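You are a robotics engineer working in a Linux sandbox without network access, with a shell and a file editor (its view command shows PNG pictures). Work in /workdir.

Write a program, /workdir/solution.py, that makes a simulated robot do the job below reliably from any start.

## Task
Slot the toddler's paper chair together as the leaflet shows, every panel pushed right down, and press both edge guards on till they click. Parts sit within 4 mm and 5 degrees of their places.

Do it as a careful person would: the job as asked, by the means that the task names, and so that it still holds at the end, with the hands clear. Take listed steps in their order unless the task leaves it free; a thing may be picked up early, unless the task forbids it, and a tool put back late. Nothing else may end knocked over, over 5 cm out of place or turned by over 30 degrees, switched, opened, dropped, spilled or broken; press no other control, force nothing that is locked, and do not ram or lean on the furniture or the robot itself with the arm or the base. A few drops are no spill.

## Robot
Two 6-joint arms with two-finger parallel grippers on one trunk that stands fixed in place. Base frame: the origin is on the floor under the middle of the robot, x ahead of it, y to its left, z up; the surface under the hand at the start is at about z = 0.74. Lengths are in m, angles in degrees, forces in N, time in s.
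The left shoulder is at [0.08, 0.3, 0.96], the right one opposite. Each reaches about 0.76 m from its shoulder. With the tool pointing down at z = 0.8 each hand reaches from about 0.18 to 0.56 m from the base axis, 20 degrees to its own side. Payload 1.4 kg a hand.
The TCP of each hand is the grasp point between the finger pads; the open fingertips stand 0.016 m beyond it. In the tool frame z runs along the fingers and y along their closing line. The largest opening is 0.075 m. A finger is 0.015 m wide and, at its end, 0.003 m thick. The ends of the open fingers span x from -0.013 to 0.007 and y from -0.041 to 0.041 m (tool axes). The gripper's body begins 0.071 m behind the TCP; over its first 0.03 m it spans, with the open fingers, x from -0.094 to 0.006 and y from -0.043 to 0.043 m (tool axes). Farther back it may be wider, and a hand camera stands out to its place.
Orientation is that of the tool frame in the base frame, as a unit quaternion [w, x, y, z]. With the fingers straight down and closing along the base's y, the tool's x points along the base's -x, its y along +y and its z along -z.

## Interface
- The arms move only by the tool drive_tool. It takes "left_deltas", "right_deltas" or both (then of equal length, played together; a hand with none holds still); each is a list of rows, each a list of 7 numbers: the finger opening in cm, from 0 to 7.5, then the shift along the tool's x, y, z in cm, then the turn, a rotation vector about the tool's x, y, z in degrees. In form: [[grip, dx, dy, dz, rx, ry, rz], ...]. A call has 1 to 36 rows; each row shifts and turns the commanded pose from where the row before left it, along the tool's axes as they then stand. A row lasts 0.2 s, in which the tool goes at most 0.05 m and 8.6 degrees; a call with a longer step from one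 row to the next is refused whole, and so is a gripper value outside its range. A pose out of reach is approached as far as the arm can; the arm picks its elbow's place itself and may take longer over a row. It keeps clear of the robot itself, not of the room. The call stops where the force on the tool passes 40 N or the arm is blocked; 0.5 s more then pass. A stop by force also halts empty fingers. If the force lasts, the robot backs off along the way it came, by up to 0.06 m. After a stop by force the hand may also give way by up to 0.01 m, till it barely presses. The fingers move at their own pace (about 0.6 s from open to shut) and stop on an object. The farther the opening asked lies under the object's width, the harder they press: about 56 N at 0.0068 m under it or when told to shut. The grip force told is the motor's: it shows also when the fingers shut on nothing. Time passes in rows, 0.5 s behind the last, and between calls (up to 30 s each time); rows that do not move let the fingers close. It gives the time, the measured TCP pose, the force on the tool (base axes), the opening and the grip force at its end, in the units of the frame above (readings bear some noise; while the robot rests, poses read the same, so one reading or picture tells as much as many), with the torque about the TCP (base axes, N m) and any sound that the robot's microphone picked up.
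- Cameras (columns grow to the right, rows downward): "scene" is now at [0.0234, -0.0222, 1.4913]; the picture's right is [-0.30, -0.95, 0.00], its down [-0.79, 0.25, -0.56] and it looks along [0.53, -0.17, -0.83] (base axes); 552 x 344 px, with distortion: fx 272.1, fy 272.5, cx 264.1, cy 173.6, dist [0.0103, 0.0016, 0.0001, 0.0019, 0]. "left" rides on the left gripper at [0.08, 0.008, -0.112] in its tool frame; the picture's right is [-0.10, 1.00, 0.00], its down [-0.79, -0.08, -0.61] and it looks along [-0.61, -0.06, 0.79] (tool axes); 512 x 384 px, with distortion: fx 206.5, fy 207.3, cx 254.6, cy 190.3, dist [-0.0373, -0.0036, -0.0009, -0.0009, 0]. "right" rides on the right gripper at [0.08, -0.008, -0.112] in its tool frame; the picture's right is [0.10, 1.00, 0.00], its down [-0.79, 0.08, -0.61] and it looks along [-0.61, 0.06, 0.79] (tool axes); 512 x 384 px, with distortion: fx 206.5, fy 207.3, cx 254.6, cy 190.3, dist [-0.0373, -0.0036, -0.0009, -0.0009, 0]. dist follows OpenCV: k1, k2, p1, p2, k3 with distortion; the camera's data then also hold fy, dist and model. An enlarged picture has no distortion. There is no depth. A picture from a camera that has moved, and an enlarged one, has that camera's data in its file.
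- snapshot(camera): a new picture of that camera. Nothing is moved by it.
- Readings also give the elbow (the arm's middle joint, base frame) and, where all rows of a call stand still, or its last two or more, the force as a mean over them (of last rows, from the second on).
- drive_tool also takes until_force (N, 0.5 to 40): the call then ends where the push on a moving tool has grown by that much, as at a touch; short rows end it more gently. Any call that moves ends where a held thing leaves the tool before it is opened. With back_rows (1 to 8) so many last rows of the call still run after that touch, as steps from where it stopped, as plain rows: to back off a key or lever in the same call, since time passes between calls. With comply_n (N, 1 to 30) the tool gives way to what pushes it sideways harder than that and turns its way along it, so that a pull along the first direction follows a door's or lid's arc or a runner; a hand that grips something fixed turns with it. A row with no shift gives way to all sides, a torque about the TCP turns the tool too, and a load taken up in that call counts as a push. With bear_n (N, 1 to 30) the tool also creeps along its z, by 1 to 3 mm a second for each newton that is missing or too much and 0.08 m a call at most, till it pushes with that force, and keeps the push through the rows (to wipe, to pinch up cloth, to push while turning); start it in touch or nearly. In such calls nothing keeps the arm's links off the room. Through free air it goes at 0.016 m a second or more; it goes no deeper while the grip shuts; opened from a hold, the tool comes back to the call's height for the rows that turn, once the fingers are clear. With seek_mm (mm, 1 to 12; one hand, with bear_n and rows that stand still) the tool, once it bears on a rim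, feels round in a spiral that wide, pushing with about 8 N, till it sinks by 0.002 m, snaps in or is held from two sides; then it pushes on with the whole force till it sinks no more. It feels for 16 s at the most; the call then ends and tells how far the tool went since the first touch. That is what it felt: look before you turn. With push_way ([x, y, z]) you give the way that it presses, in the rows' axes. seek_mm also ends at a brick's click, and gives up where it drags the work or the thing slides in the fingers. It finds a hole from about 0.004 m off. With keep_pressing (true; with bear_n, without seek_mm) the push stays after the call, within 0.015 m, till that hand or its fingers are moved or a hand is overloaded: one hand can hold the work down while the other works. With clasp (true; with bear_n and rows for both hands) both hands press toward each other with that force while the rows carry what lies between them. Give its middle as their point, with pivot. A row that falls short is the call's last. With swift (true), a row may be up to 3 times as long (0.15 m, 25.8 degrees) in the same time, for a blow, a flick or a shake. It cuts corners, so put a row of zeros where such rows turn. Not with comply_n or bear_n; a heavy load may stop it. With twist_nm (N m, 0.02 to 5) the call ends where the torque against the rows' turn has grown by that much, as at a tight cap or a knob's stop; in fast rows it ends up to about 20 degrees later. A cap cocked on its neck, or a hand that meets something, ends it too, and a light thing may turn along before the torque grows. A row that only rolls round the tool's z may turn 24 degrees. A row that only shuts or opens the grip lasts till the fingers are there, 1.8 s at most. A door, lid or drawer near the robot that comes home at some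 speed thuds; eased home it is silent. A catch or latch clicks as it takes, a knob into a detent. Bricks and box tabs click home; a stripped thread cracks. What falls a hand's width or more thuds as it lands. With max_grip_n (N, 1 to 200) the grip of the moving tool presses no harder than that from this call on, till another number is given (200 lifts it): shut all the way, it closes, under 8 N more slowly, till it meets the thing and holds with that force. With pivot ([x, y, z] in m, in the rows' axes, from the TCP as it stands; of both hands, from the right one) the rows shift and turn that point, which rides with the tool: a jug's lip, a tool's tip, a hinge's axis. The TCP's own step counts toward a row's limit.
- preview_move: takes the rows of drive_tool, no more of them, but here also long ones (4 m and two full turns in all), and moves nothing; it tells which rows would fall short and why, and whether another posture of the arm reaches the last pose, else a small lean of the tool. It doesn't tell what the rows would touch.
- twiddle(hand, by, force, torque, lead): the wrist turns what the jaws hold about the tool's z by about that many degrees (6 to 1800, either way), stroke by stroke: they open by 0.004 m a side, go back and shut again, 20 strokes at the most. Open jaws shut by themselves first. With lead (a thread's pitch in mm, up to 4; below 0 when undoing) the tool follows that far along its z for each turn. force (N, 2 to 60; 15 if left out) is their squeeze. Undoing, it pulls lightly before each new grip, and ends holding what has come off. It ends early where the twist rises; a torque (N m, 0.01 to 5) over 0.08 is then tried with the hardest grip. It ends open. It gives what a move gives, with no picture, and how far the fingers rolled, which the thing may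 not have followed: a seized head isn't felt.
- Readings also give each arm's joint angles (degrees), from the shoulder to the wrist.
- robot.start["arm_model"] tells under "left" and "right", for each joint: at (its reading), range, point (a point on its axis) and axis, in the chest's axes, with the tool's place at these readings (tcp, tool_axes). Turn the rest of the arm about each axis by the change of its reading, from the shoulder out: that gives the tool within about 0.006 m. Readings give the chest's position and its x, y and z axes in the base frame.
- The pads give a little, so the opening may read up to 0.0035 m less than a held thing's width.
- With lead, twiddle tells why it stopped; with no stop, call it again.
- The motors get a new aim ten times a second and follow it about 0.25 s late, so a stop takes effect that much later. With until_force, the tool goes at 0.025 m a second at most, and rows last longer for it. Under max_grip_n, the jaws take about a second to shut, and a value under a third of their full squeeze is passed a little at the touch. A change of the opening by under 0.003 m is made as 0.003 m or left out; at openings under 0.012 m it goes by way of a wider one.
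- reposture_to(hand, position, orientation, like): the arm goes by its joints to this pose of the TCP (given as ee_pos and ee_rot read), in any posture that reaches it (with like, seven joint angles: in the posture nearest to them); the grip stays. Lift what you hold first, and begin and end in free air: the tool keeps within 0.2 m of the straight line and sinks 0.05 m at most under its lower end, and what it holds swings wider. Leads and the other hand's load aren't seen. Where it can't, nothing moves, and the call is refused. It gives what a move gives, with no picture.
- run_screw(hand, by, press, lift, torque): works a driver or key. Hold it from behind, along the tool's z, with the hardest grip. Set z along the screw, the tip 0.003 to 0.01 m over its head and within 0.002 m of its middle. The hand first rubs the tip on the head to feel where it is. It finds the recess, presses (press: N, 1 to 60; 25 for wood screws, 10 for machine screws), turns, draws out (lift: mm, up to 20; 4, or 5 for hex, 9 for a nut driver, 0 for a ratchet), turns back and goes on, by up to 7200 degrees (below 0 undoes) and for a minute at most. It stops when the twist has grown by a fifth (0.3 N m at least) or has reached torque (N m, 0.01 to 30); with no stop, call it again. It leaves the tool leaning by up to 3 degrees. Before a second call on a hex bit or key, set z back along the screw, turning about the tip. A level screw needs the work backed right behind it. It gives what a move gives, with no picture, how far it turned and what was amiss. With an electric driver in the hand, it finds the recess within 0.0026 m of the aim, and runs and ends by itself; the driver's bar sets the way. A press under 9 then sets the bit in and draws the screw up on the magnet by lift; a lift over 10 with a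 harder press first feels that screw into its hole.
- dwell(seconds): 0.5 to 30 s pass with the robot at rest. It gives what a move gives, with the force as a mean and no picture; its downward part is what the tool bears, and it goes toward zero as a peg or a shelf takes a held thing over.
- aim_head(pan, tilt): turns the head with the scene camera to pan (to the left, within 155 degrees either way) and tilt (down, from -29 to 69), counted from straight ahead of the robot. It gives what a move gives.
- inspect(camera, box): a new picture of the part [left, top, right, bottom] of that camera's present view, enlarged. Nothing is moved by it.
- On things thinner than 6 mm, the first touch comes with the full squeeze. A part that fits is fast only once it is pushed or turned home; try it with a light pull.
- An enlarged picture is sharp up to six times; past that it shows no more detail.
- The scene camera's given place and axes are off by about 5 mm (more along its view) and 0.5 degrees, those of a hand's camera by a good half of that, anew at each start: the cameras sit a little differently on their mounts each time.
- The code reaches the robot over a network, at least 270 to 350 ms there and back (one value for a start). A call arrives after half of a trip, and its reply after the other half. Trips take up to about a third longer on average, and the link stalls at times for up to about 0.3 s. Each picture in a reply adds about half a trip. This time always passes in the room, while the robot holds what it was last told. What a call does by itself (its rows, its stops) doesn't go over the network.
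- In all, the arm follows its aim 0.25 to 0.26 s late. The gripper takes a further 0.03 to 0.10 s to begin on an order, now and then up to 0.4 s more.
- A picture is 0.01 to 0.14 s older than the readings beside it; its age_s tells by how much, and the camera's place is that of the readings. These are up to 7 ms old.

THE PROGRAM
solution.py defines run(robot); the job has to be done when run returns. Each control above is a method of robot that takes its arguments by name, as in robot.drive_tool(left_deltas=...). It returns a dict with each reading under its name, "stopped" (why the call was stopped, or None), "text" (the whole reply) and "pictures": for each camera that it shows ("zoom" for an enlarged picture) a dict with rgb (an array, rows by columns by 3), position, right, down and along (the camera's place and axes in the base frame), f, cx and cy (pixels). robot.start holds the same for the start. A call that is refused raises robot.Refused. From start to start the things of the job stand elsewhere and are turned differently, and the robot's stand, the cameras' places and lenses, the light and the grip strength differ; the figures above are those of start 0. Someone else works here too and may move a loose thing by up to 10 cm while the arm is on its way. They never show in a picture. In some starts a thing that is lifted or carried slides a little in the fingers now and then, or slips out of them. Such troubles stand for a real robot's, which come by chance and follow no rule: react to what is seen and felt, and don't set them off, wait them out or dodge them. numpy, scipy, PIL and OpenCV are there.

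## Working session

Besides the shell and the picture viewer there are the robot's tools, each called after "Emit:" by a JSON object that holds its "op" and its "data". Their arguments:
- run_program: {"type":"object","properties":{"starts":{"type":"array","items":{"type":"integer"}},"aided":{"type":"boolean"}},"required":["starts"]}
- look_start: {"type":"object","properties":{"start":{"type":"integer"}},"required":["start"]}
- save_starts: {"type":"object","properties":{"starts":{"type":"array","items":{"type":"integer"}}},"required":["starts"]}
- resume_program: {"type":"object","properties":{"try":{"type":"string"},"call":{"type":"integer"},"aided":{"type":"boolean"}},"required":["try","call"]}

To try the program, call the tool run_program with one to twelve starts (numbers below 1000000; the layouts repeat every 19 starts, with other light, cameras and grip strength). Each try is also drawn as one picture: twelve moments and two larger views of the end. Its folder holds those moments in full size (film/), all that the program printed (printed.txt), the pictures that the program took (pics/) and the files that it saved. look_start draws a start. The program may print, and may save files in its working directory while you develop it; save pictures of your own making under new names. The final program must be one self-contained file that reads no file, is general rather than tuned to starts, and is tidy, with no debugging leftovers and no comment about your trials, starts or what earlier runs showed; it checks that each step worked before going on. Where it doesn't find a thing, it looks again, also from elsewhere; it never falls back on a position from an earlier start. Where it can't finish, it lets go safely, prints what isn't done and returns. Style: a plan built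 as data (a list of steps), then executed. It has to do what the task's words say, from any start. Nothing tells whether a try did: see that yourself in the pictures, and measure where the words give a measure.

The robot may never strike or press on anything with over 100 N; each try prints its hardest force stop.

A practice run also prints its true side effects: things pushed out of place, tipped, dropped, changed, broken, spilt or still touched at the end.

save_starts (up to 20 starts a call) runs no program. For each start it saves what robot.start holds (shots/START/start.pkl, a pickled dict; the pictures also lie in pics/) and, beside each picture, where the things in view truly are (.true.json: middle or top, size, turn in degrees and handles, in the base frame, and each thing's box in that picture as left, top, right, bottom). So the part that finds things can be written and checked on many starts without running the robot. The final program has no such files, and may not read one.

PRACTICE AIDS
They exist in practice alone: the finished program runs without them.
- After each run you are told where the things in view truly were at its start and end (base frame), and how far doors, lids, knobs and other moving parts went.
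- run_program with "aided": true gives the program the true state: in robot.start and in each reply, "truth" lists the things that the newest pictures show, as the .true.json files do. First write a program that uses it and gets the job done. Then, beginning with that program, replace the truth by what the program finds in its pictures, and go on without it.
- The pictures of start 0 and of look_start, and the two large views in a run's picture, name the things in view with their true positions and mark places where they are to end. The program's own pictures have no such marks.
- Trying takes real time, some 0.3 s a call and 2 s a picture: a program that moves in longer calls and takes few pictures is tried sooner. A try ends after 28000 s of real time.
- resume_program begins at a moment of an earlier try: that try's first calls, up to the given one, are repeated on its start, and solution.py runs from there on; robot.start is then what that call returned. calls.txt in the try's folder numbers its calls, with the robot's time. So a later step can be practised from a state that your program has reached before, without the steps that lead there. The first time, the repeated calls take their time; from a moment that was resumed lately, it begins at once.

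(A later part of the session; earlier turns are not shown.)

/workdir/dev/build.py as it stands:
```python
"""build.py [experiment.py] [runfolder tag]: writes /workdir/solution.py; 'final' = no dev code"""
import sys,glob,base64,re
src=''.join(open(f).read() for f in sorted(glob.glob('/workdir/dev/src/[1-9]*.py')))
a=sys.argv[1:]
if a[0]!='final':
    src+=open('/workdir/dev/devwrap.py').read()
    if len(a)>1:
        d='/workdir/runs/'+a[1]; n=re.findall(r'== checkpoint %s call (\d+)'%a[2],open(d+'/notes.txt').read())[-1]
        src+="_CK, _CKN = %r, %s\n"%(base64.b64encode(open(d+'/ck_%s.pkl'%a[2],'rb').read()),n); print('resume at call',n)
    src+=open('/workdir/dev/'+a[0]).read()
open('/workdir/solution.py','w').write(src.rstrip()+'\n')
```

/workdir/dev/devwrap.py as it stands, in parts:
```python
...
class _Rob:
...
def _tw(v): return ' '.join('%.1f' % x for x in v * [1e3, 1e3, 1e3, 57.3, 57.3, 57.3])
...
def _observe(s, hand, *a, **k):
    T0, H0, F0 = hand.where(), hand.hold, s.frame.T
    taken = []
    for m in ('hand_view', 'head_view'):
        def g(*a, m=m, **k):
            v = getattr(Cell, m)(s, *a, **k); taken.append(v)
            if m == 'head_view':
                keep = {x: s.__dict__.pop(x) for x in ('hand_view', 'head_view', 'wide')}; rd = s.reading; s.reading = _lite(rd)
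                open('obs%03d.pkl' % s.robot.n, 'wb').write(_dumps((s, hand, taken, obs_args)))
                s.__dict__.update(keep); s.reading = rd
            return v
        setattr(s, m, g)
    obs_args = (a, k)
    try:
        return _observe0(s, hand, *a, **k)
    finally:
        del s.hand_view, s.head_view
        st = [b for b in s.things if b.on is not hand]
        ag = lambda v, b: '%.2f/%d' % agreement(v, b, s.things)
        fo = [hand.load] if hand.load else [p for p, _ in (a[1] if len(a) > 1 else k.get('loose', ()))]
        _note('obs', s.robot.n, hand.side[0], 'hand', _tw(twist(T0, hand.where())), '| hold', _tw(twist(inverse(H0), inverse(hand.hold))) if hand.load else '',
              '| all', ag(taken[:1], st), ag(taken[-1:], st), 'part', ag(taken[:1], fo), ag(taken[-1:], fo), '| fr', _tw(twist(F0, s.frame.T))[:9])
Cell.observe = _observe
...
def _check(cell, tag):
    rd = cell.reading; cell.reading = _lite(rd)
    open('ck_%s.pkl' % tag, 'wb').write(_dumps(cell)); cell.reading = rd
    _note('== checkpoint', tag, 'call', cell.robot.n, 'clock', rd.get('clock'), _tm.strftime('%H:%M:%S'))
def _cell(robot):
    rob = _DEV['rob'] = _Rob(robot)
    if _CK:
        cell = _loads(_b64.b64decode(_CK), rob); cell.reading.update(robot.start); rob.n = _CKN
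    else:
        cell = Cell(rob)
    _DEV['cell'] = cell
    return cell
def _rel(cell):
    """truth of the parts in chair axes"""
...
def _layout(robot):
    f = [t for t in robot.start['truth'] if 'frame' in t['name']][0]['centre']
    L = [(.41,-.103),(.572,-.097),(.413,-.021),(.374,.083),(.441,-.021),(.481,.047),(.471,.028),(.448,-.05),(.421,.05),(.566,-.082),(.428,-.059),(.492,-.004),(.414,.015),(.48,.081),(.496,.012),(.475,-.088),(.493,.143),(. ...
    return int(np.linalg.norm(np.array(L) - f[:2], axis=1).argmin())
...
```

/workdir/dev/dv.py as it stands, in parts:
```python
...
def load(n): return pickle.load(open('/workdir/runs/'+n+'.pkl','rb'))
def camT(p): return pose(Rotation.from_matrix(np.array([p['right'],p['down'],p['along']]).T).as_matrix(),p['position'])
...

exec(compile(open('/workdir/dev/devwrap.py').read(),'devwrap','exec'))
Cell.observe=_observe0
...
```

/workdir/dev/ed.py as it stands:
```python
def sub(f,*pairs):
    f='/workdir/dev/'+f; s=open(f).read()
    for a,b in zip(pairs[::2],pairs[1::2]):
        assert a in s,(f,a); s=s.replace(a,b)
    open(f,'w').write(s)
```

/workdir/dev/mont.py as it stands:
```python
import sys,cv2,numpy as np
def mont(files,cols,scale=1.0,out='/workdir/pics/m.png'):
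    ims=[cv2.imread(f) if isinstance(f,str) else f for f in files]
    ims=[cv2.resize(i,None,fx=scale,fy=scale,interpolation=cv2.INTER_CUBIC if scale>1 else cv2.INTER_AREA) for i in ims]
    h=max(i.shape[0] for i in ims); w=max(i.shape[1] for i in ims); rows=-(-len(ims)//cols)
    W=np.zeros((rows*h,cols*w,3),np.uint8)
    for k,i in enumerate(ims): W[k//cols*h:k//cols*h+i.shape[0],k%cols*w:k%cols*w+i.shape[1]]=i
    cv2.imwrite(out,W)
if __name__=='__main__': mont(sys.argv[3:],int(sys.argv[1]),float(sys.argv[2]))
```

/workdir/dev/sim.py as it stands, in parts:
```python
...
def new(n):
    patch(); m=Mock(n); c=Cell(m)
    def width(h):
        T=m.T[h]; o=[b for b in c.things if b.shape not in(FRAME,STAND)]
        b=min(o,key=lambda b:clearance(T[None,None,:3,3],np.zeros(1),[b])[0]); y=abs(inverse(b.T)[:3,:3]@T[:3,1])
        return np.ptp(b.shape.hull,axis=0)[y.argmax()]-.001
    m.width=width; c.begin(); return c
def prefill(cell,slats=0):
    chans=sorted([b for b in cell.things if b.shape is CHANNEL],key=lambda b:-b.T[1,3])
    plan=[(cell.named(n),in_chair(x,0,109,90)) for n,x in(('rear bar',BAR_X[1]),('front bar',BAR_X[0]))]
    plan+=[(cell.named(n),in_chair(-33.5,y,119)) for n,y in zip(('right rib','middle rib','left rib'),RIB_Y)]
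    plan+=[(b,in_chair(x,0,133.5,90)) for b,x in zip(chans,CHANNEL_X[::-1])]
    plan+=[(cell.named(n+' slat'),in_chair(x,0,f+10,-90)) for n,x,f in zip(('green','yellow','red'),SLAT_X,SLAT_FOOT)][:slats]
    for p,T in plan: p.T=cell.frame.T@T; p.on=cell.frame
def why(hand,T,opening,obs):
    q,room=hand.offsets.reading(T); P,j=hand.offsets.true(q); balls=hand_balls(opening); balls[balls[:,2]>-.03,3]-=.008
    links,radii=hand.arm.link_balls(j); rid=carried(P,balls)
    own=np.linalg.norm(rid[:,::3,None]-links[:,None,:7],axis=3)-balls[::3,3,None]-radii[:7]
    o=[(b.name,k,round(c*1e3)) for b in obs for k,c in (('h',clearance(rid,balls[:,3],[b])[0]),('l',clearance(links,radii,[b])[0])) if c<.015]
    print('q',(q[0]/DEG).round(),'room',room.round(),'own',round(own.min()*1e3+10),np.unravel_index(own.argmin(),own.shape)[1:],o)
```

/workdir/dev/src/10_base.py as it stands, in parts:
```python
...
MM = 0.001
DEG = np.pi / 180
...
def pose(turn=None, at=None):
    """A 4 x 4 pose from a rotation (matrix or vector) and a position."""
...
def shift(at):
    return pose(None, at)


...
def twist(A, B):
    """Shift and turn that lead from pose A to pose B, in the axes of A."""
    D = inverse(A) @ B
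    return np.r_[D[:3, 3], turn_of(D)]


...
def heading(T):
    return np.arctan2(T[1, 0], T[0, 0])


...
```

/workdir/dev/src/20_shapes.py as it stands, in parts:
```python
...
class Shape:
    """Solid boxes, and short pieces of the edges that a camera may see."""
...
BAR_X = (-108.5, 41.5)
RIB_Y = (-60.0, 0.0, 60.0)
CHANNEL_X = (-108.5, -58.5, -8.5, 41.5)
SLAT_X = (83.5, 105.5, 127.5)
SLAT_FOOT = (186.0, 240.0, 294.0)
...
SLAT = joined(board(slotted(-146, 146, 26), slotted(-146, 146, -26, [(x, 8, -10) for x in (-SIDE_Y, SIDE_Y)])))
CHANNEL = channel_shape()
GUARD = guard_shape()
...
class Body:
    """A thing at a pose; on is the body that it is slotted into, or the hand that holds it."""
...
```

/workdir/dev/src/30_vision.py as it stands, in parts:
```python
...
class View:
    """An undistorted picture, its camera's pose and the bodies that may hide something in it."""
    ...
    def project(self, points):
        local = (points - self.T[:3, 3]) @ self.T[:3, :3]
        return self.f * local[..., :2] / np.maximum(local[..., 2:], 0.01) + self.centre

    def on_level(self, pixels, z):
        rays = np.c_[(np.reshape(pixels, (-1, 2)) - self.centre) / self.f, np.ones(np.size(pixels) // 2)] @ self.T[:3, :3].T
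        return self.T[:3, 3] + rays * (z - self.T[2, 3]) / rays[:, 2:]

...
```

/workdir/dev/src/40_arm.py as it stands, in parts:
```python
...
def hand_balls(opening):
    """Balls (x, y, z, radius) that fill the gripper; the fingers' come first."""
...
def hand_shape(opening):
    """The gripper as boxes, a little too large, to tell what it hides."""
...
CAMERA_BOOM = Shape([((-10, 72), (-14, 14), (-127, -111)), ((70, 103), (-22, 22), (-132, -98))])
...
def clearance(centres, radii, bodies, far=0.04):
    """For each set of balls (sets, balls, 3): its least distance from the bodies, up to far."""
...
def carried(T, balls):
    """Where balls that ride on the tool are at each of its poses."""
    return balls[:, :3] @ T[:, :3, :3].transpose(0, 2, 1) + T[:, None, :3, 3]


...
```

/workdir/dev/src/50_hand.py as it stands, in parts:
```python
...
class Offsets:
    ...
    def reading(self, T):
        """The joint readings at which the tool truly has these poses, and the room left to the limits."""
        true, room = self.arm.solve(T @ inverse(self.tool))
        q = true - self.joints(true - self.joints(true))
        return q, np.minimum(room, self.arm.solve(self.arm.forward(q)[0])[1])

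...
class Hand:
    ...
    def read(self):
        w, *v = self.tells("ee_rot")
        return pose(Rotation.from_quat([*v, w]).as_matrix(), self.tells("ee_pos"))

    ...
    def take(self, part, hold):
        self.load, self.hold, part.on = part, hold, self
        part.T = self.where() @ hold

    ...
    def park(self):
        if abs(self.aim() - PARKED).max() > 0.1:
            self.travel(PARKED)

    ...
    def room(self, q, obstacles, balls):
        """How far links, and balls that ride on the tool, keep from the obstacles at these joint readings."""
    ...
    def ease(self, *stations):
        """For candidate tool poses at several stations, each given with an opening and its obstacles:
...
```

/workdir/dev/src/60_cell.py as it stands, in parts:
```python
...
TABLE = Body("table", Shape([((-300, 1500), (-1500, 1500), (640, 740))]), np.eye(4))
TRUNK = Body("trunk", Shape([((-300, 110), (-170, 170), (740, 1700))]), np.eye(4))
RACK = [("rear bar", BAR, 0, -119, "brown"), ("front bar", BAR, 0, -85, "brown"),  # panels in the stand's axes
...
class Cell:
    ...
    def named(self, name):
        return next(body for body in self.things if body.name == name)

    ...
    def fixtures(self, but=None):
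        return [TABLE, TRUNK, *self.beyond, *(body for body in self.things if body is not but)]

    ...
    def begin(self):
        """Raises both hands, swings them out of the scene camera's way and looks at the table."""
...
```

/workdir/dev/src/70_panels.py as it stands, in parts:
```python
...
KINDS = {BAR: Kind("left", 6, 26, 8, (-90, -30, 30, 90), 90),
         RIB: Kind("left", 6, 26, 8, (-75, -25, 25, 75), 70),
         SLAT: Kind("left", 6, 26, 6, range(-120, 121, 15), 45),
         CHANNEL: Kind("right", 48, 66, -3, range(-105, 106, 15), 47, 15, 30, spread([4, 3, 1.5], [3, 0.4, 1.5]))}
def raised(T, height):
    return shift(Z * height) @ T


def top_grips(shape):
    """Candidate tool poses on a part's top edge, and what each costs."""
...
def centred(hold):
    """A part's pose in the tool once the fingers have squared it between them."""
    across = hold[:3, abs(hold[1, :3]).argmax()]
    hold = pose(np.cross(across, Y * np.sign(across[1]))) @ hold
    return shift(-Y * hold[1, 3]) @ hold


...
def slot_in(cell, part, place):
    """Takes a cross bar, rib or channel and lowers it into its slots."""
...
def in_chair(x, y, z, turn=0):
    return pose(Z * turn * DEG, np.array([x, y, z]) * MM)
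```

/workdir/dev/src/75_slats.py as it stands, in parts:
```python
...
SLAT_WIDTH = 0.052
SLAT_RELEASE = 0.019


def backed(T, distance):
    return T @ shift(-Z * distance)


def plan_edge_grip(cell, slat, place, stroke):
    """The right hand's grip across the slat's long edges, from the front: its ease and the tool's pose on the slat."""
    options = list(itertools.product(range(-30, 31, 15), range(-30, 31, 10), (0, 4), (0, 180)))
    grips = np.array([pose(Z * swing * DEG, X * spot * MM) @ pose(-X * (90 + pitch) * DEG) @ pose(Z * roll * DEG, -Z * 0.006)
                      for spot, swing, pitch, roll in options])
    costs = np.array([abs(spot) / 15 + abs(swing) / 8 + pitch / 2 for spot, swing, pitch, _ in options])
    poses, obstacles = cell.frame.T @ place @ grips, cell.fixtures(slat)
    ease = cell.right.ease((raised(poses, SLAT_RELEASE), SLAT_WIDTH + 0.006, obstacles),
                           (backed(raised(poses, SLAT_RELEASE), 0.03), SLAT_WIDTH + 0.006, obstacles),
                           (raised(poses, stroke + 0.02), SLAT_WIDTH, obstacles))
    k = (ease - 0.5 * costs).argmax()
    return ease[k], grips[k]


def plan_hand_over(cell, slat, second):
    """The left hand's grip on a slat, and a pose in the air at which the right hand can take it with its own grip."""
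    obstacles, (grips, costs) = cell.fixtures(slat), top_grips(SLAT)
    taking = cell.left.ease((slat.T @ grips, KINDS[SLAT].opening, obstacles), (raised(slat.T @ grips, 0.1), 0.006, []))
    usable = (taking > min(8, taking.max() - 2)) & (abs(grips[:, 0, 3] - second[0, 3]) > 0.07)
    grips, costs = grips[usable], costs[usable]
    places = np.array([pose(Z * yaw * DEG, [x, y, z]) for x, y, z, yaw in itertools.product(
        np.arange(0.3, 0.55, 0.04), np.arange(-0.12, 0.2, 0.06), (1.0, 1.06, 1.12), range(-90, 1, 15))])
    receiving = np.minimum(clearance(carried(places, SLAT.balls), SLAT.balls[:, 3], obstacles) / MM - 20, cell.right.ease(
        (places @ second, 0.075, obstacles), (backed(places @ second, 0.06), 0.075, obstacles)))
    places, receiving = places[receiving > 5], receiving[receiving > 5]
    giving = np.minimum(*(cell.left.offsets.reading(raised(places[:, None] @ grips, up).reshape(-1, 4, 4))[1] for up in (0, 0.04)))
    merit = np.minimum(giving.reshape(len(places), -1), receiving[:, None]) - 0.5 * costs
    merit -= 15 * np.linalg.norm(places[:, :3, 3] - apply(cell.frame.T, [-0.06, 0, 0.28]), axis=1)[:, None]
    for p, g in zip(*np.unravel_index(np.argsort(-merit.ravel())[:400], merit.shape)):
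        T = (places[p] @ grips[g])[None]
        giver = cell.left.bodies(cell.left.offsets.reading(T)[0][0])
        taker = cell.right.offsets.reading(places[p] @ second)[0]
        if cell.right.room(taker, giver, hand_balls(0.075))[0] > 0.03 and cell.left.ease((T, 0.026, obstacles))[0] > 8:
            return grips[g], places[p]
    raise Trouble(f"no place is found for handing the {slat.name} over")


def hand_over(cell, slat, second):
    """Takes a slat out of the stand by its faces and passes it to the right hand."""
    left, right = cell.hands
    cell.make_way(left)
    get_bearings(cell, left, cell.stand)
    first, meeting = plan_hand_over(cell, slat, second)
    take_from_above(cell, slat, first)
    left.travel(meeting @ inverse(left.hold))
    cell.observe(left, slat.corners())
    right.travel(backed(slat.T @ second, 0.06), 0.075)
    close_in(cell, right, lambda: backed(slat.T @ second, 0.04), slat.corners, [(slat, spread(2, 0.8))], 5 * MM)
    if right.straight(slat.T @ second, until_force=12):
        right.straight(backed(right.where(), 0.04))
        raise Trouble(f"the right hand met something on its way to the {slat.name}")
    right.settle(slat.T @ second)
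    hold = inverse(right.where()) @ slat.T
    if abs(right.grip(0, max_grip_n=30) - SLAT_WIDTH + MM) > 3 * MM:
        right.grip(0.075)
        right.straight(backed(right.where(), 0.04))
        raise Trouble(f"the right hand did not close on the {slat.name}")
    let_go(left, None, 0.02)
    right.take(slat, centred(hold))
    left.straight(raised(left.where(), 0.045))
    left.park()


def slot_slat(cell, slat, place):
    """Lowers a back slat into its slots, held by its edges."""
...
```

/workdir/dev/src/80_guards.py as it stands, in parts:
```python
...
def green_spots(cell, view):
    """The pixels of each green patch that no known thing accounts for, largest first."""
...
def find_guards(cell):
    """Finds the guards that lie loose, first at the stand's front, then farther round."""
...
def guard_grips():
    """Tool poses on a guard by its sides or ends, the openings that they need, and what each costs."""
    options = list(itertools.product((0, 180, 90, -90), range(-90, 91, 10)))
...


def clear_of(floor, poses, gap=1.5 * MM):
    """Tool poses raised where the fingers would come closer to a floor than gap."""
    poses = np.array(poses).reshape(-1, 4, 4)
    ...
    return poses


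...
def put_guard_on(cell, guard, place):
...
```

View /workdir/runs/009_start3/film.png

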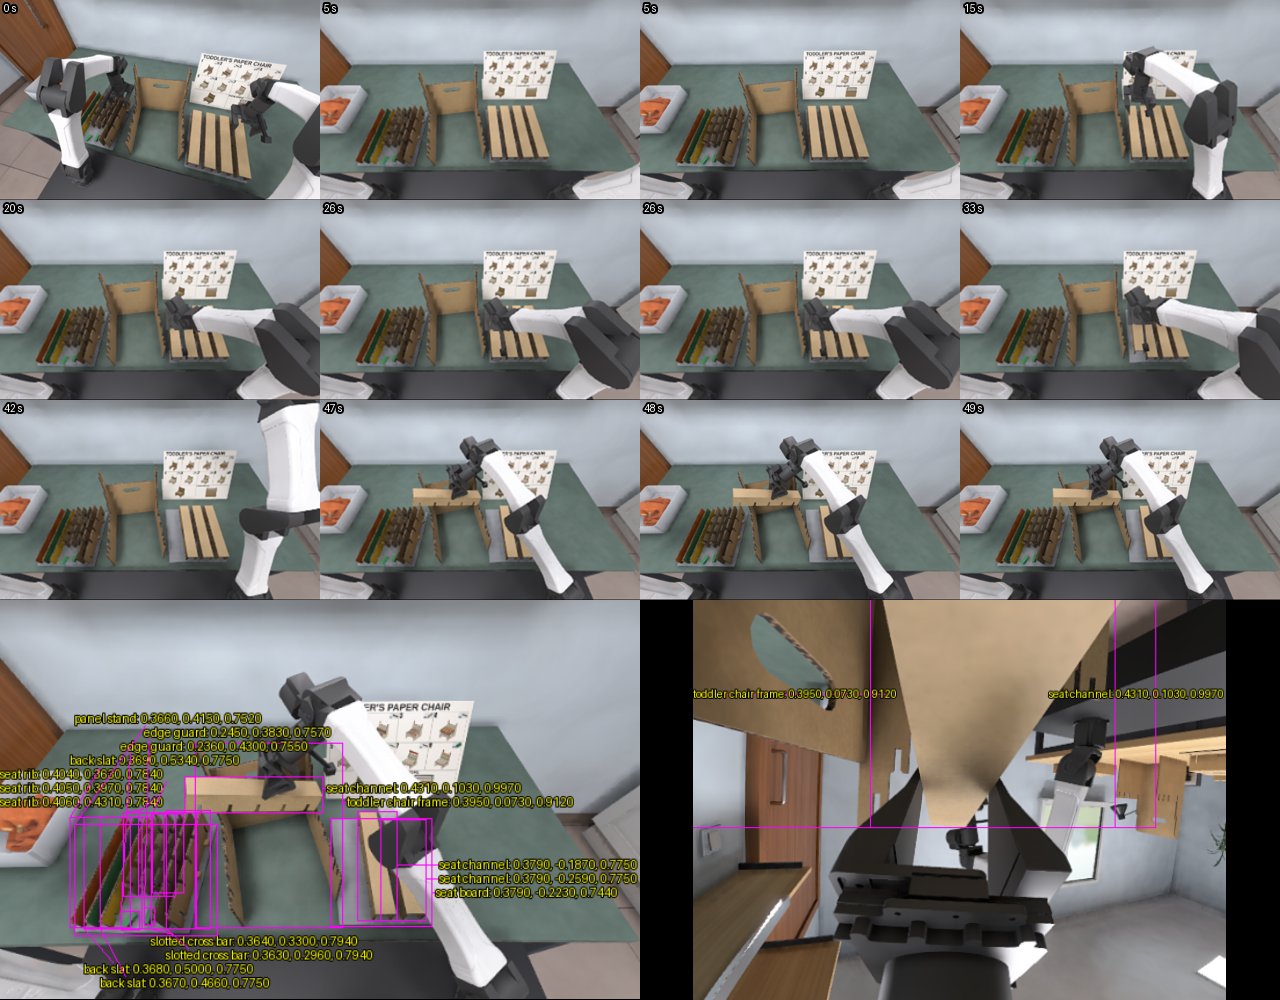

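```bash
cd /workdir/dev; ls ../runs/009_start3/pics | tr '\n' ' '; cat > t6.py <<'E'
from dv import *
def pic(f):
    j=json.load(open(f+'.json')); j['rgb']=cv2.imread(f+'.png')[...,::-1].copy(); return j
p=load('008_start1/wide'); v=View(p,camT(p))
f=sorted(glob.glob('/workdir/runs/009_start3/pics/*right.png'))[-1][:-4]; h=pic(f); print({k:v for k,v in h.items() if k!='rgb'})
hs=[h,load('007_start8/bar_held')]; ims=[]
for h in hs:
    w=View(h,camT(h)); im=cv2.resize(np.clip(w.rgb[...,::-1]*2.0,0,255).astype('u1'),None,fx=1.5,fy=1.5)
    for z,c in((.74,(0,0,255)),(.8,(0,255,0)),(.86,(255,0,0)),(.9,(0,255,255))):
        P=v.on_level(np.array([[122,382],[622,382]])/1.4,z); print(z,P.round(3).tolist())
        L=np.linspace(P[0],P[1],30); ok=(L-w.T[:3,3])@w.T[:3,2]>.05
        for q in w.project(L[ok])*1.5: cv2.circle(im,tuple(int(a) for a in q),2,c,-1)
    ims.append(im)
mont(ims,2)
E
python3 t6.py
```

```text
000_left.json 000_left.png 000_right.json 000_right.png 000_scene.json 000_scene.png 004_scene.json 004_scene.png 005_zoom.json 005_zoom.png 006_zoom.json 006_zoom.png 007_zoom.json 007_zoom.png 010_right.json 010_right.png 011_zoom.json 011_zoom.png 013_right.json 013_right.png 015_zoom.json 015_zoom.png 018_right.json 018_right.png 019_zoom.json 019_zoom.png 029_right.json 029_right.png 030_zoom.json 030_zoom.png 032_scene.json 032_scene.png {'position': [0.4853, -0.0407, 1.021], 'right': [-0.9377, -0.3353, -0.0907], 'down': [-0.0615, -0.0968, 0.9934], 'along': [-0.3419, 0.9371, 0.0702], 'f': 206.5, 'cx': 254.6, 'cy': 190.3, 'fy': 207.3, 'dist': [-0.0373, -0.0036, -0.0009, -0.0009, 0], 'model': 'radial', 'age_s': 0.09}
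0.74 [[0.195, 0.527, 0.74], [0.195, -0.537, 0.74]]
0.8 [[0.181, 0.485, 0.8], [0.181, -0.494, 0.8]]
0.86 [[0.168, 0.443, 0.86], [0.168, -0.451, 0.86]]
0.9 [[0.159, 0.415, 0.9], [0.159, -0.423, 0.9]]
0.74 [[0.195, 0.527, 0.74], [0.195, -0.537, 0.74]]
0.8 [[0.181, 0.485, 0.8], [0.181, -0.494, 0.8]]
0.86 [[0.168, 0.443, 0.86], [0.168, -0.451, 0.86]]
0.9 [[0.159, 0.415, 0.9], [0.159, -0.423, 0.9]]
```

View /workdir/pics/m.png

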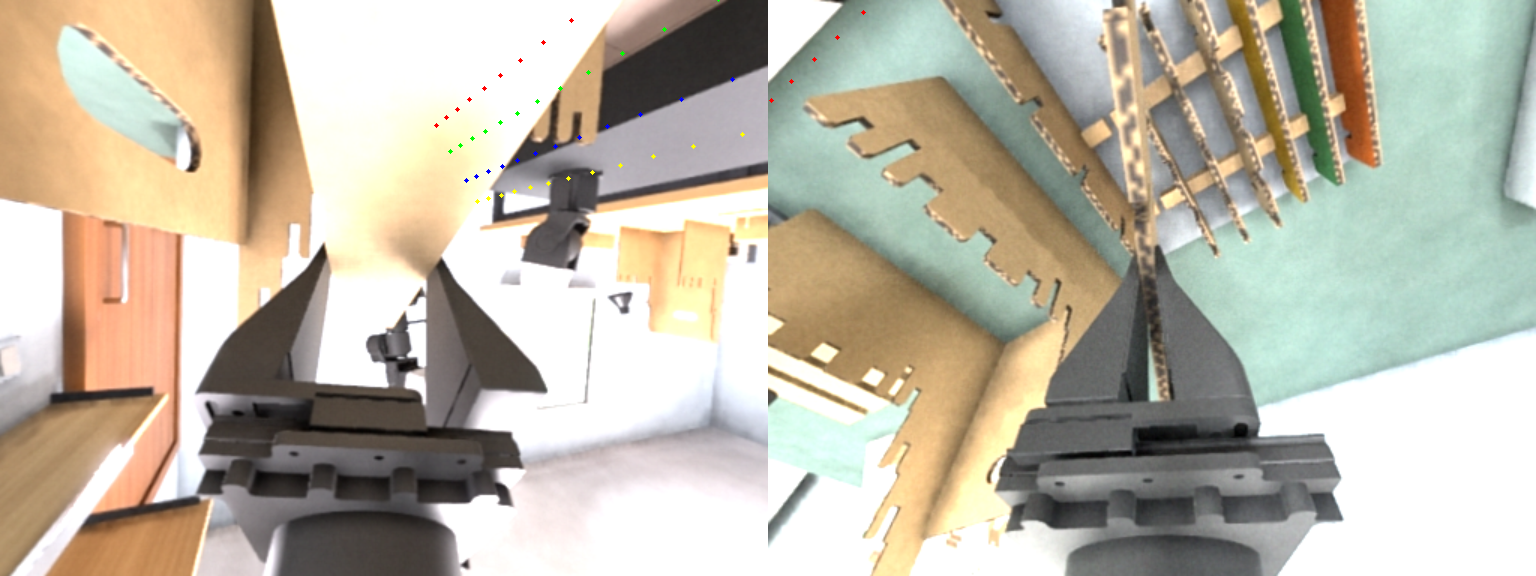

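```bash
cd /workdir/dev; python3 - <<'E'
from ed import sub
sub('src/60_cell.py','TRUNK = Body("trunk", Shape([((-300, 110), (-170, 170), (740, 1700))]), np.eye(4))',
'''TRUNK = Body("trunk", Shape([((-300, 170), (-450, 450), (640, 862)), ((-300, 10), (-70, 70), (640, 1600)),
                             ((-300, 80), (-110, 110), (1400, 1600))]), np.eye(4))''')
sub('src/75_slats.py','(0, 4), (0, 180)))','PITCHES, (0, 180)))','SLAT_RELEASE = 0.019\n','SLAT_RELEASE = 0.019\nPITCHES = [0, 10, 20]\n',
'pose(Z * roll * DEG, -Z * 0.006)','pose(Z * roll * DEG, -Z * 0.006 * (1 - pitch / 20))','+ pitch / 2 for','+ pitch / 4 for',
'''    right.take(slat, centred(hold))''','''    right.take(slat, shift(-Y * hold[1, 3]) @ hold)''')
sub('devwrap.py',"'| all', ag(taken[:1], st)","'| all', ag(taken[:-1], st)","'part', ag(taken[:1], fo)","'part', ag(taken[:-1], fo)")
E
cat > x2.py <<'E'
def run(robot):
    cell=_cell(robot); lay=_layout(robot)
    try:
        cell.begin(); _check(cell,'begin')
        print('frame',cell.frame.T[:3,3].round(4),round(heading(cell.frame.T)/DEG,1),'fix',_tw(twist(np.eye(4),cell.head_fix)))
        chans=sorted([b for b in cell.things if b.shape is CHANNEL],key=lambda b:-b.T[1,3])
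        plan=[(cell.named(n),in_chair(x,0,109,90)) for n,x in(('rear bar',BAR_X[1]),('front bar',BAR_X[0]))]
        plan+=[(cell.named(n),in_chair(-33.5,y,119)) for n,y in zip(('right rib','middle rib','left rib'),RIB_Y)]
        plan+=[(b,in_chair(x,0,133.5,90)) for b,x in zip(chans,CHANNEL_X[::-1])]
        find_guards(cell)
        if lay==8:
            for k,(part,place) in enumerate(plan[:3]+plan[5:6]):
                print(part.name); slot_in(cell,part,place); _check(cell,str(k))
        if lay in (6,11):
            PITCHES[:]=[20] if lay==6 else [0]
            for n,x,f in list(zip(('green','yellow','red'),SLAT_X,SLAT_FOOT))[:2]:
                print(n); slot_slat(cell,cell.named(n+' slat'),in_chair(x,0,f+10,-90)); _check(cell,n)
        if lay==12:
            slot_in(cell,plan[-2][0],plan[-2][1]); slot_in(cell,plan[-1][0],plan[-1][1]); _check(cell,'seat')
            put_guard_on(cell,[b for b in cell.things if b.shape is GUARD][0],in_chair(131.5,-120,338.5))
        for h in cell.hands: h.park()
    except Exception: print(_tb.format_exc()[-400:])
    _rel(cell)
E
cat > t6.py <<'E'
from sim import *
dv.find_guards=lambda c:None; dv._check=lambda *a:None; dv._rel=lambda c:None
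n=int(sys.argv[1]); dv._cell=lambda r:new(n); dv._layout=lambda r:n%19
exec(open(sys.argv[2]).read(),dv.__dict__); dv.run(None)
E
for n in 6 12; do python3 t6.py $n x2.py > /tmp/o$n.txt 2>&1 & done; wait; cat /tmp/o6.txt /tmp/o12.txt | grep -v 'lowered\|seated'; python3 - <<'E'
from dv import *
# guard finder on saved zooms
for s in (1,4,5,9,16):
    p=load(f'008_start{s}/stand'); v=View(p,camT(p)); print(s,[ (len(x)) for x in green_spots(type('c',(),{'things':[]}),v)], v.f)
E
```

```text
frame [0.471 0.028 0.74 ] 3.0 fix 0.0 0.0 0.0 0.0 0.0 0.0
green
   edge grip 15.0 [0. 0. 0.] [ 0.    0.94 -0.34] [1. 0. 0.]
~~~~~~~^^^^^^^^^^^^^^^^^^
  File "/workdir/dev/src/75_slats.py", line 54, in hand_over
    first, meeting = plan_hand_over(cell, slat, second)
                     ~~~~~~~~~~~~~~^^^^^^^^^^^^^^^^^^^^
  File "/workdir/dev/src/75_slats.py", line 46, in plan_hand_over
    raise Trouble(f"no place is found for handing the {slat.name} over")
dv.Trouble: no place is found for handing the green slat over

frame [0.414 0.015 0.74 ] -9.0 fix 0.0 0.0 0.0 0.0 0.0 0.0
File "/workdir/dev/src/80_guards.py", line 165, in put_guard_on
    hand, grip, width, rest, cost = plan_guard_move(cell, guard, place)
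                                    ~~~~~~~~~~~~~~~^^^^^^^^^^^^^^^^^^^^
  File "/workdir/dev/src/80_guards.py", line 108, in plan_guard_move
    raise Trouble("no way is found to bring a guard to its post")
dv.Trouble: no way is found to bring a guard to its post

1 [492, 435] 768.2
4 [549, 514] 683.5
5 [653, 365] 722.9
9 [619, 458] 756.4
16 [613, 595] 720.2
```

```bash
cd /workdir/dev; python3 - <<'E'
from ed import sub
sub('src/75_slats.py','''    usable = (taking > min(8, taking.max() - 2)) & (abs(grips[:, 0, 3] - second[0, 3]) > 0.07)
''','''    balls, taker = hand_balls(KINDS[SLAT].opening), [Body("hand", shape, backed(second, gap))
                                                    for shape in (hand_shape(0.075), CAMERA_BOOM) for gap in (0, 0.06)]
    taking = np.minimum(taking, clearance(carried(grips, balls), balls[:, 3], taker) / MM - 25)
    usable = taking > min(8, taking.max() - 2)
''','''        taker = cell.right.offsets.reading(places[p] @ second)[0]
        if cell.right.room(taker, giver, hand_balls(0.075))[0] > 0.03 and''','''        q = cell.right.offsets.reading(places[p] @ second)[0]
        if cell.right.room(q, giver, hand_balls(0.075))[0] > 0.025 and''')
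sub('x2.py','lay==12','lay==11','(6,11)','(6,14)')
E
for n in 6 11; do python3 t6.py $n x2.py > /tmp/o$n.txt 2>&1 & done; wait; python3 t6.py 14 x2.py > /tmp/o14.txt 2>&1;  cat /tmp/o{6,11,14}.txt | grep -v 'lowered\|seated'
```

```text
frame [0.471 0.028 0.74 ] 3.0 fix 0.0 0.0 0.0 0.0 0.0 0.0
green
   edge grip 15.0 [0. 0. 0.] [ 0.    0.94 -0.34] [1. 0. 0.]
~~~~~~~^^^^^^^^^^^^^^^^^^
  File "/workdir/dev/src/75_slats.py", line 57, in hand_over
    first, meeting = plan_hand_over(cell, slat, second)
                     ~~~~~~~~~~~~~~^^^^^^^^^^^^^^^^^^^^
  File "/workdir/dev/src/75_slats.py", line 49, in plan_hand_over
    raise Trouble(f"no place is found for handing the {slat.name} over")
dv.Trouble: no place is found for handing the green slat over

frame [ 0.492 -0.004  0.74 ] 3.0 fix 0.0 0.0 0.0 0.0 0.0 0.0
File "/workdir/dev/src/80_guards.py", line 165, in put_guard_on
    hand, grip, width, rest, cost = plan_guard_move(cell, guard, place)
                                    ~~~~~~~~~~~~~~~^^^^^^^^^^^^^^^^^^^^
  File "/workdir/dev/src/80_guards.py", line 108, in plan_guard_move
    raise Trouble("no way is found to bring a guard to its post")
dv.Trouble: no way is found to bring a guard to its post

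frame [0.496 0.012 0.74 ] -1.0 fix 0.0 0.0 0.0 0.0 0.0 0.0
green
   edge grip 15.0 [ 0.    -0.006 -0.   ] [0. 1. 0.] [1. 0. 0.]
~~~~~~~^^^^^^^^^^^^^^^^^^
  File "/workdir/dev/src/75_slats.py", line 57, in hand_over
    first, meeting = plan_hand_over(cell, slat, second)
                     ~~~~~~~~~~~~~~^^^^^^^^^^^^^^^^^^^^
  File "/workdir/dev/src/75_slats.py", line 49, in plan_hand_over
    raise Trouble(f"no place is found for handing the {slat.name} over")
dv.Trouble: no place is found for handing the green slat over
```

```bash
cd /workdir/dev; cat > t7.py <<'E'
from sim import *
cell=new(6); slat=cell.named('green slat')
for roll in (0,180):
  second=pose(-X*110*DEG)@pose(Z*roll*DEG)
  obstacles, (grips, costs) = cell.fixtures(slat), top_grips(SLAT)
  taking = cell.left.ease((slat.T @ grips, KINDS[SLAT].opening, obstacles), (raised(slat.T @ grips, 0.1), 0.006, []))
  balls, taker = hand_balls(KINDS[SLAT].opening), [Body("hand", shape, backed(second, gap)) for shape in (hand_shape(0.075), CAMERA_BOOM) for gap in (0, 0.06)]
  c=clearance(carried(grips, balls), balls[:, 3], taker) / MM
  print([(round(g[0,3]*1e3),round(np.arcsin(g[0,2])/DEG),round(t),round(k)) for g,t,k in zip(grips,taking,c) if t>8 and k>25])
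cell=new(11); g=[b for b in cell.things if b.shape is GUARD][0]; grips,w=guard_grips(); print(g.T[:3,3])
for k in (7,9,11,12,13,14): why(cell.left,clear_of(.749,g.T@grips[k])[0],.037,cell.fixtures(g))
E
python3 t7.py
```

```text
[(45, 0, 10, 28), (60, 5, 15, 35), (60, 10, 15, 27), (75, 5, 9, 35), (75, 10, 15, 27), (90, 10, 12, 27)]
[(-120, 10, 15, 32), (-120, 15, 15, 40), (-105, 15, 15, 26), (-105, 20, 15, 33), (-105, 25, 12, 40), (-90, 25, 15, 28), (-90, 30, 15, 36), (-90, 35, 15, 40), (-90, 40, 13, 40), (-90, 45, 11, 40), (-90, 50, 10, 40), (-75, 35, 15, 32), (-75, 40, 15, 40), (-75, 45, 13, 40), (-75, 50, 11, 40), (-75, 55, 9, 40), (-60, 40, 15, 27), (-60, 45, 13, 33), (-60, 50, 11, 38), (-60, 55, 9, 39)]
[0.327 0.34  0.757]
q [ -5.  45. 101.  54.  93.  -9.] room [34.] own 53 (np.int64(36), np.int64(6)) [('stand', 'h', 10), ('middle rib', 'h', -13), ('left rib', 'h', -7), ('yellow slat', 'h', -8)]
q [ -7.  28. 124.  29.  90. -11.] room [51.] own 67 (np.int64(36), np.int64(6)) [('stand', 'h', 12), ('middle rib', 'h', -13), ('left rib', 'h', 10), ('yellow slat', 'h', -1)]
q [-10.  14. 145.   1.  85. -13.] room [30.] own 75 (np.int64(36), np.int64(6)) [('trunk', 'h', 13), ('stand', 'h', 11), ('middle rib', 'h', 9), ('yellow slat', 'h', -1)]
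q [-11.  10. 156. -15.  82. -13.] room [19.] own 76 (np.int64(36), np.int64(6)) [('trunk', 'h', 0), ('stand', 'h', 11), ('yellow slat', 'h', -2)]
q [-14.  11. 165. -35.  79. -14.] room [10.] own 74 (np.int64(36), np.int64(6)) [('trunk', 'h', -10), ('stand', 'h', 10), ('yellow slat', 'h', -2)]
q [-17.  21. 173. -63.  74. -14.] room [2.] own 64 (np.int64(36), np.int64(6)) [('table', 'h', 12), ('trunk', 'h', -14), ('stand', 'h', 10), ('yellow slat', 'h', -1)]
```

```bash
cd /workdir/dev; python3 - <<'E'
from ed import sub
sub('src/75_slats.py','PITCHES, (0, 180)))','PITCHES))','pose(Z * roll * DEG, -Z','pose(Z * np.pi, -Z','spot, swing, pitch, roll in','spot, swing, pitch in','spot, swing, pitch, _ in','spot, swing, pitch in')
sub('x2.py',"[b for b in cell.things if b.shape is GUARD][0]","min([b for b in cell.things if b.shape is GUARD],key=lambda b:b.T[1,3])")
E
for n in 6 11; do python3 t6.py $n x2.py > /tmp/o$n.txt 2>&1 & done; wait; python3 t6.py 14 x2.py > /tmp/o14.txt 2>&1;  cat /tmp/o{6,11,14}.txt | grep -v 'lowered\|seated'; python3 build.py x2.py
```

```text
frame [0.471 0.028 0.74 ] 3.0 fix 0.0 0.0 0.0 0.0 0.0 0.0
green
   edge grip 15.0 [0. 0. 0.] [-0.16  0.93 -0.34] [-1.  -0.2 -0. ]
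yellow
   edge grip 15.0 [0. 0. 0.] [-0.16  0.93 -0.34] [-1.  -0.2 -0. ]
frame [ 0.492 -0.004  0.74 ] 3.0 fix 0.0 0.0 0.0 0.0 0.0 0.0
File "/workdir/dev/src/80_guards.py", line 165, in put_guard_on
    hand, grip, width, rest, cost = plan_guard_move(cell, guard, place)
                                    ~~~~~~~~~~~~~~~^^^^^^^^^^^^^^^^^^^^
  File "/workdir/dev/src/80_guards.py", line 108, in plan_guard_move
    raise Trouble("no way is found to bring a guard to its post")
dv.Trouble: no way is found to bring a guard to its post

frame [0.496 0.012 0.74 ] -1.0 fix 0.0 0.0 0.0 0.0 0.0 0.0
green
   edge grip 15.0 [ 0.    -0.006 -0.   ] [0. 1. 0.] [-1.  0. -0.]
yellow
   edge grip 8.6 [ 0.    -0.006 -0.   ] [0. 1. 0.] [-1.  0. -0.]
```

```bash
cd /workdir/dev; python3 - <<'E'
from ed import sub
sub('x2.py','''        if lay==8:
            for k,(part,place) in enumerate(plan[:3]+plan[5:6]):''','''        if lay in (8,11):
            for k,(part,place) in enumerate(plan):''','''        if lay==11:
            slot_in(cell,plan[-2][0],plan[-2][1]); slot_in(cell,plan[-1][0],plan[-1][1]); _check(cell,'seat')
''','''        if lay in (8,11):
''')
E
for n in 8 11; do python3 t6.py $n x2.py > /tmp/o$n.txt 2>&1 & done; wait;  cat /tmp/o{8,11}.txt | grep -v 'lowered\|seated'; python3 build.py x2.py
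```

```text
frame [0.421 0.05  0.74 ] 4.0 fix 0.0 0.0 0.0 0.0 0.0 0.0
rear bar
front bar
right rib
middle rib
left rib
channel
channel
channel
channel
   move left 0.013 [-0.34  0.   -0.94] [-0.115 -0.09   0.168] 40 [0. 0. 1.] 4.7
   move right 0.013 [ 0.87  0.   -0.5 ] [ 0.132 -0.12   0.338] 0 [0. 0. 1.] 2.3
   pressed None [  0.   0. -15.   0.  -0.  -0.] [0.3, -0.1, 0.7] False
     seen [  0.   0. -15.   0.  -0.  -0.]
   pressed None [  0.   0. -50.   0.  -0.  -0.] [0.3, -0.1, 0.7] False
     seen [  0.   0. -50.   0.  -0.  -0.]
   pressed None [  0.   0. -85.   0.  -0.  -0.] [0.3, -0.1, 0.7] False
     seen [  0.   0. -85.   0.  -0.  -0.]

    self.travel(PARKED)
    ~~~~~~~~~~~^^^^^^^^
  File "/workdir/dev/src/50_hand.py", line 155, in travel
    stopped = self.play(self.paced(self.route(self.aim(), goal)))
                                   ~~~~~~~~~~^^^^^^^^^^^^^^^^^^
  File "/workdir/dev/src/50_hand.py", line 226, in route
    raise Trouble(f"the {self.side} arm finds no clear way")
dv.Trouble: the right arm finds no clear way

frame [ 0.492 -0.004  0.74 ] 3.0 fix 0.0 0.0 0.0 0.0 0.0 0.0
rear bar
front bar
right rib
middle rib
left rib
channel
channel
channel
channel
   move left 0.013 [-0.34  0.   -0.94] [-0.115 -0.03   0.168] 60 [0. 0. 1.] 4.7
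   move right 0.013 [ 0.94  0.   -0.34] [ 0.131 -0.12   0.338] 0 [0. 0. 1.] 2.3
   pressed None [ -0.  -0. -15.  -0.  -0.  -0.] [-0.3, 0.0, -0.1] False
     seen [ -0.  -0. -15.  -0.  -0.  -0.]
   pressed None [ -0.  -0. -50.  -0.  -0.  -0.] [-0.3, 0.0, -0.1] False
     seen [ -0.  -0. -50.  -0.  -0.  -0.]
   pressed None [ -0.  -0. -85.  -0.  -0.  -0.] [-0.3, 0.0, -0.1] False
     seen [ -0.  -0. -85.  -0.  -0.  -0.]

    self.travel(PARKED)
    ~~~~~~~~~~~^^^^^^^^
  File "/workdir/dev/src/50_hand.py", line 155, in travel
    stopped = self.play(self.paced(self.route(self.aim(), goal)))
                                   ~~~~~~~~~~^^^^^^^^^^^^^^^^^^
  File "/workdir/dev/src/50_hand.py", line 226, in route
    raise Trouble(f"the {self.side} arm finds no clear way")
dv.Trouble: the right arm finds no clear way
```

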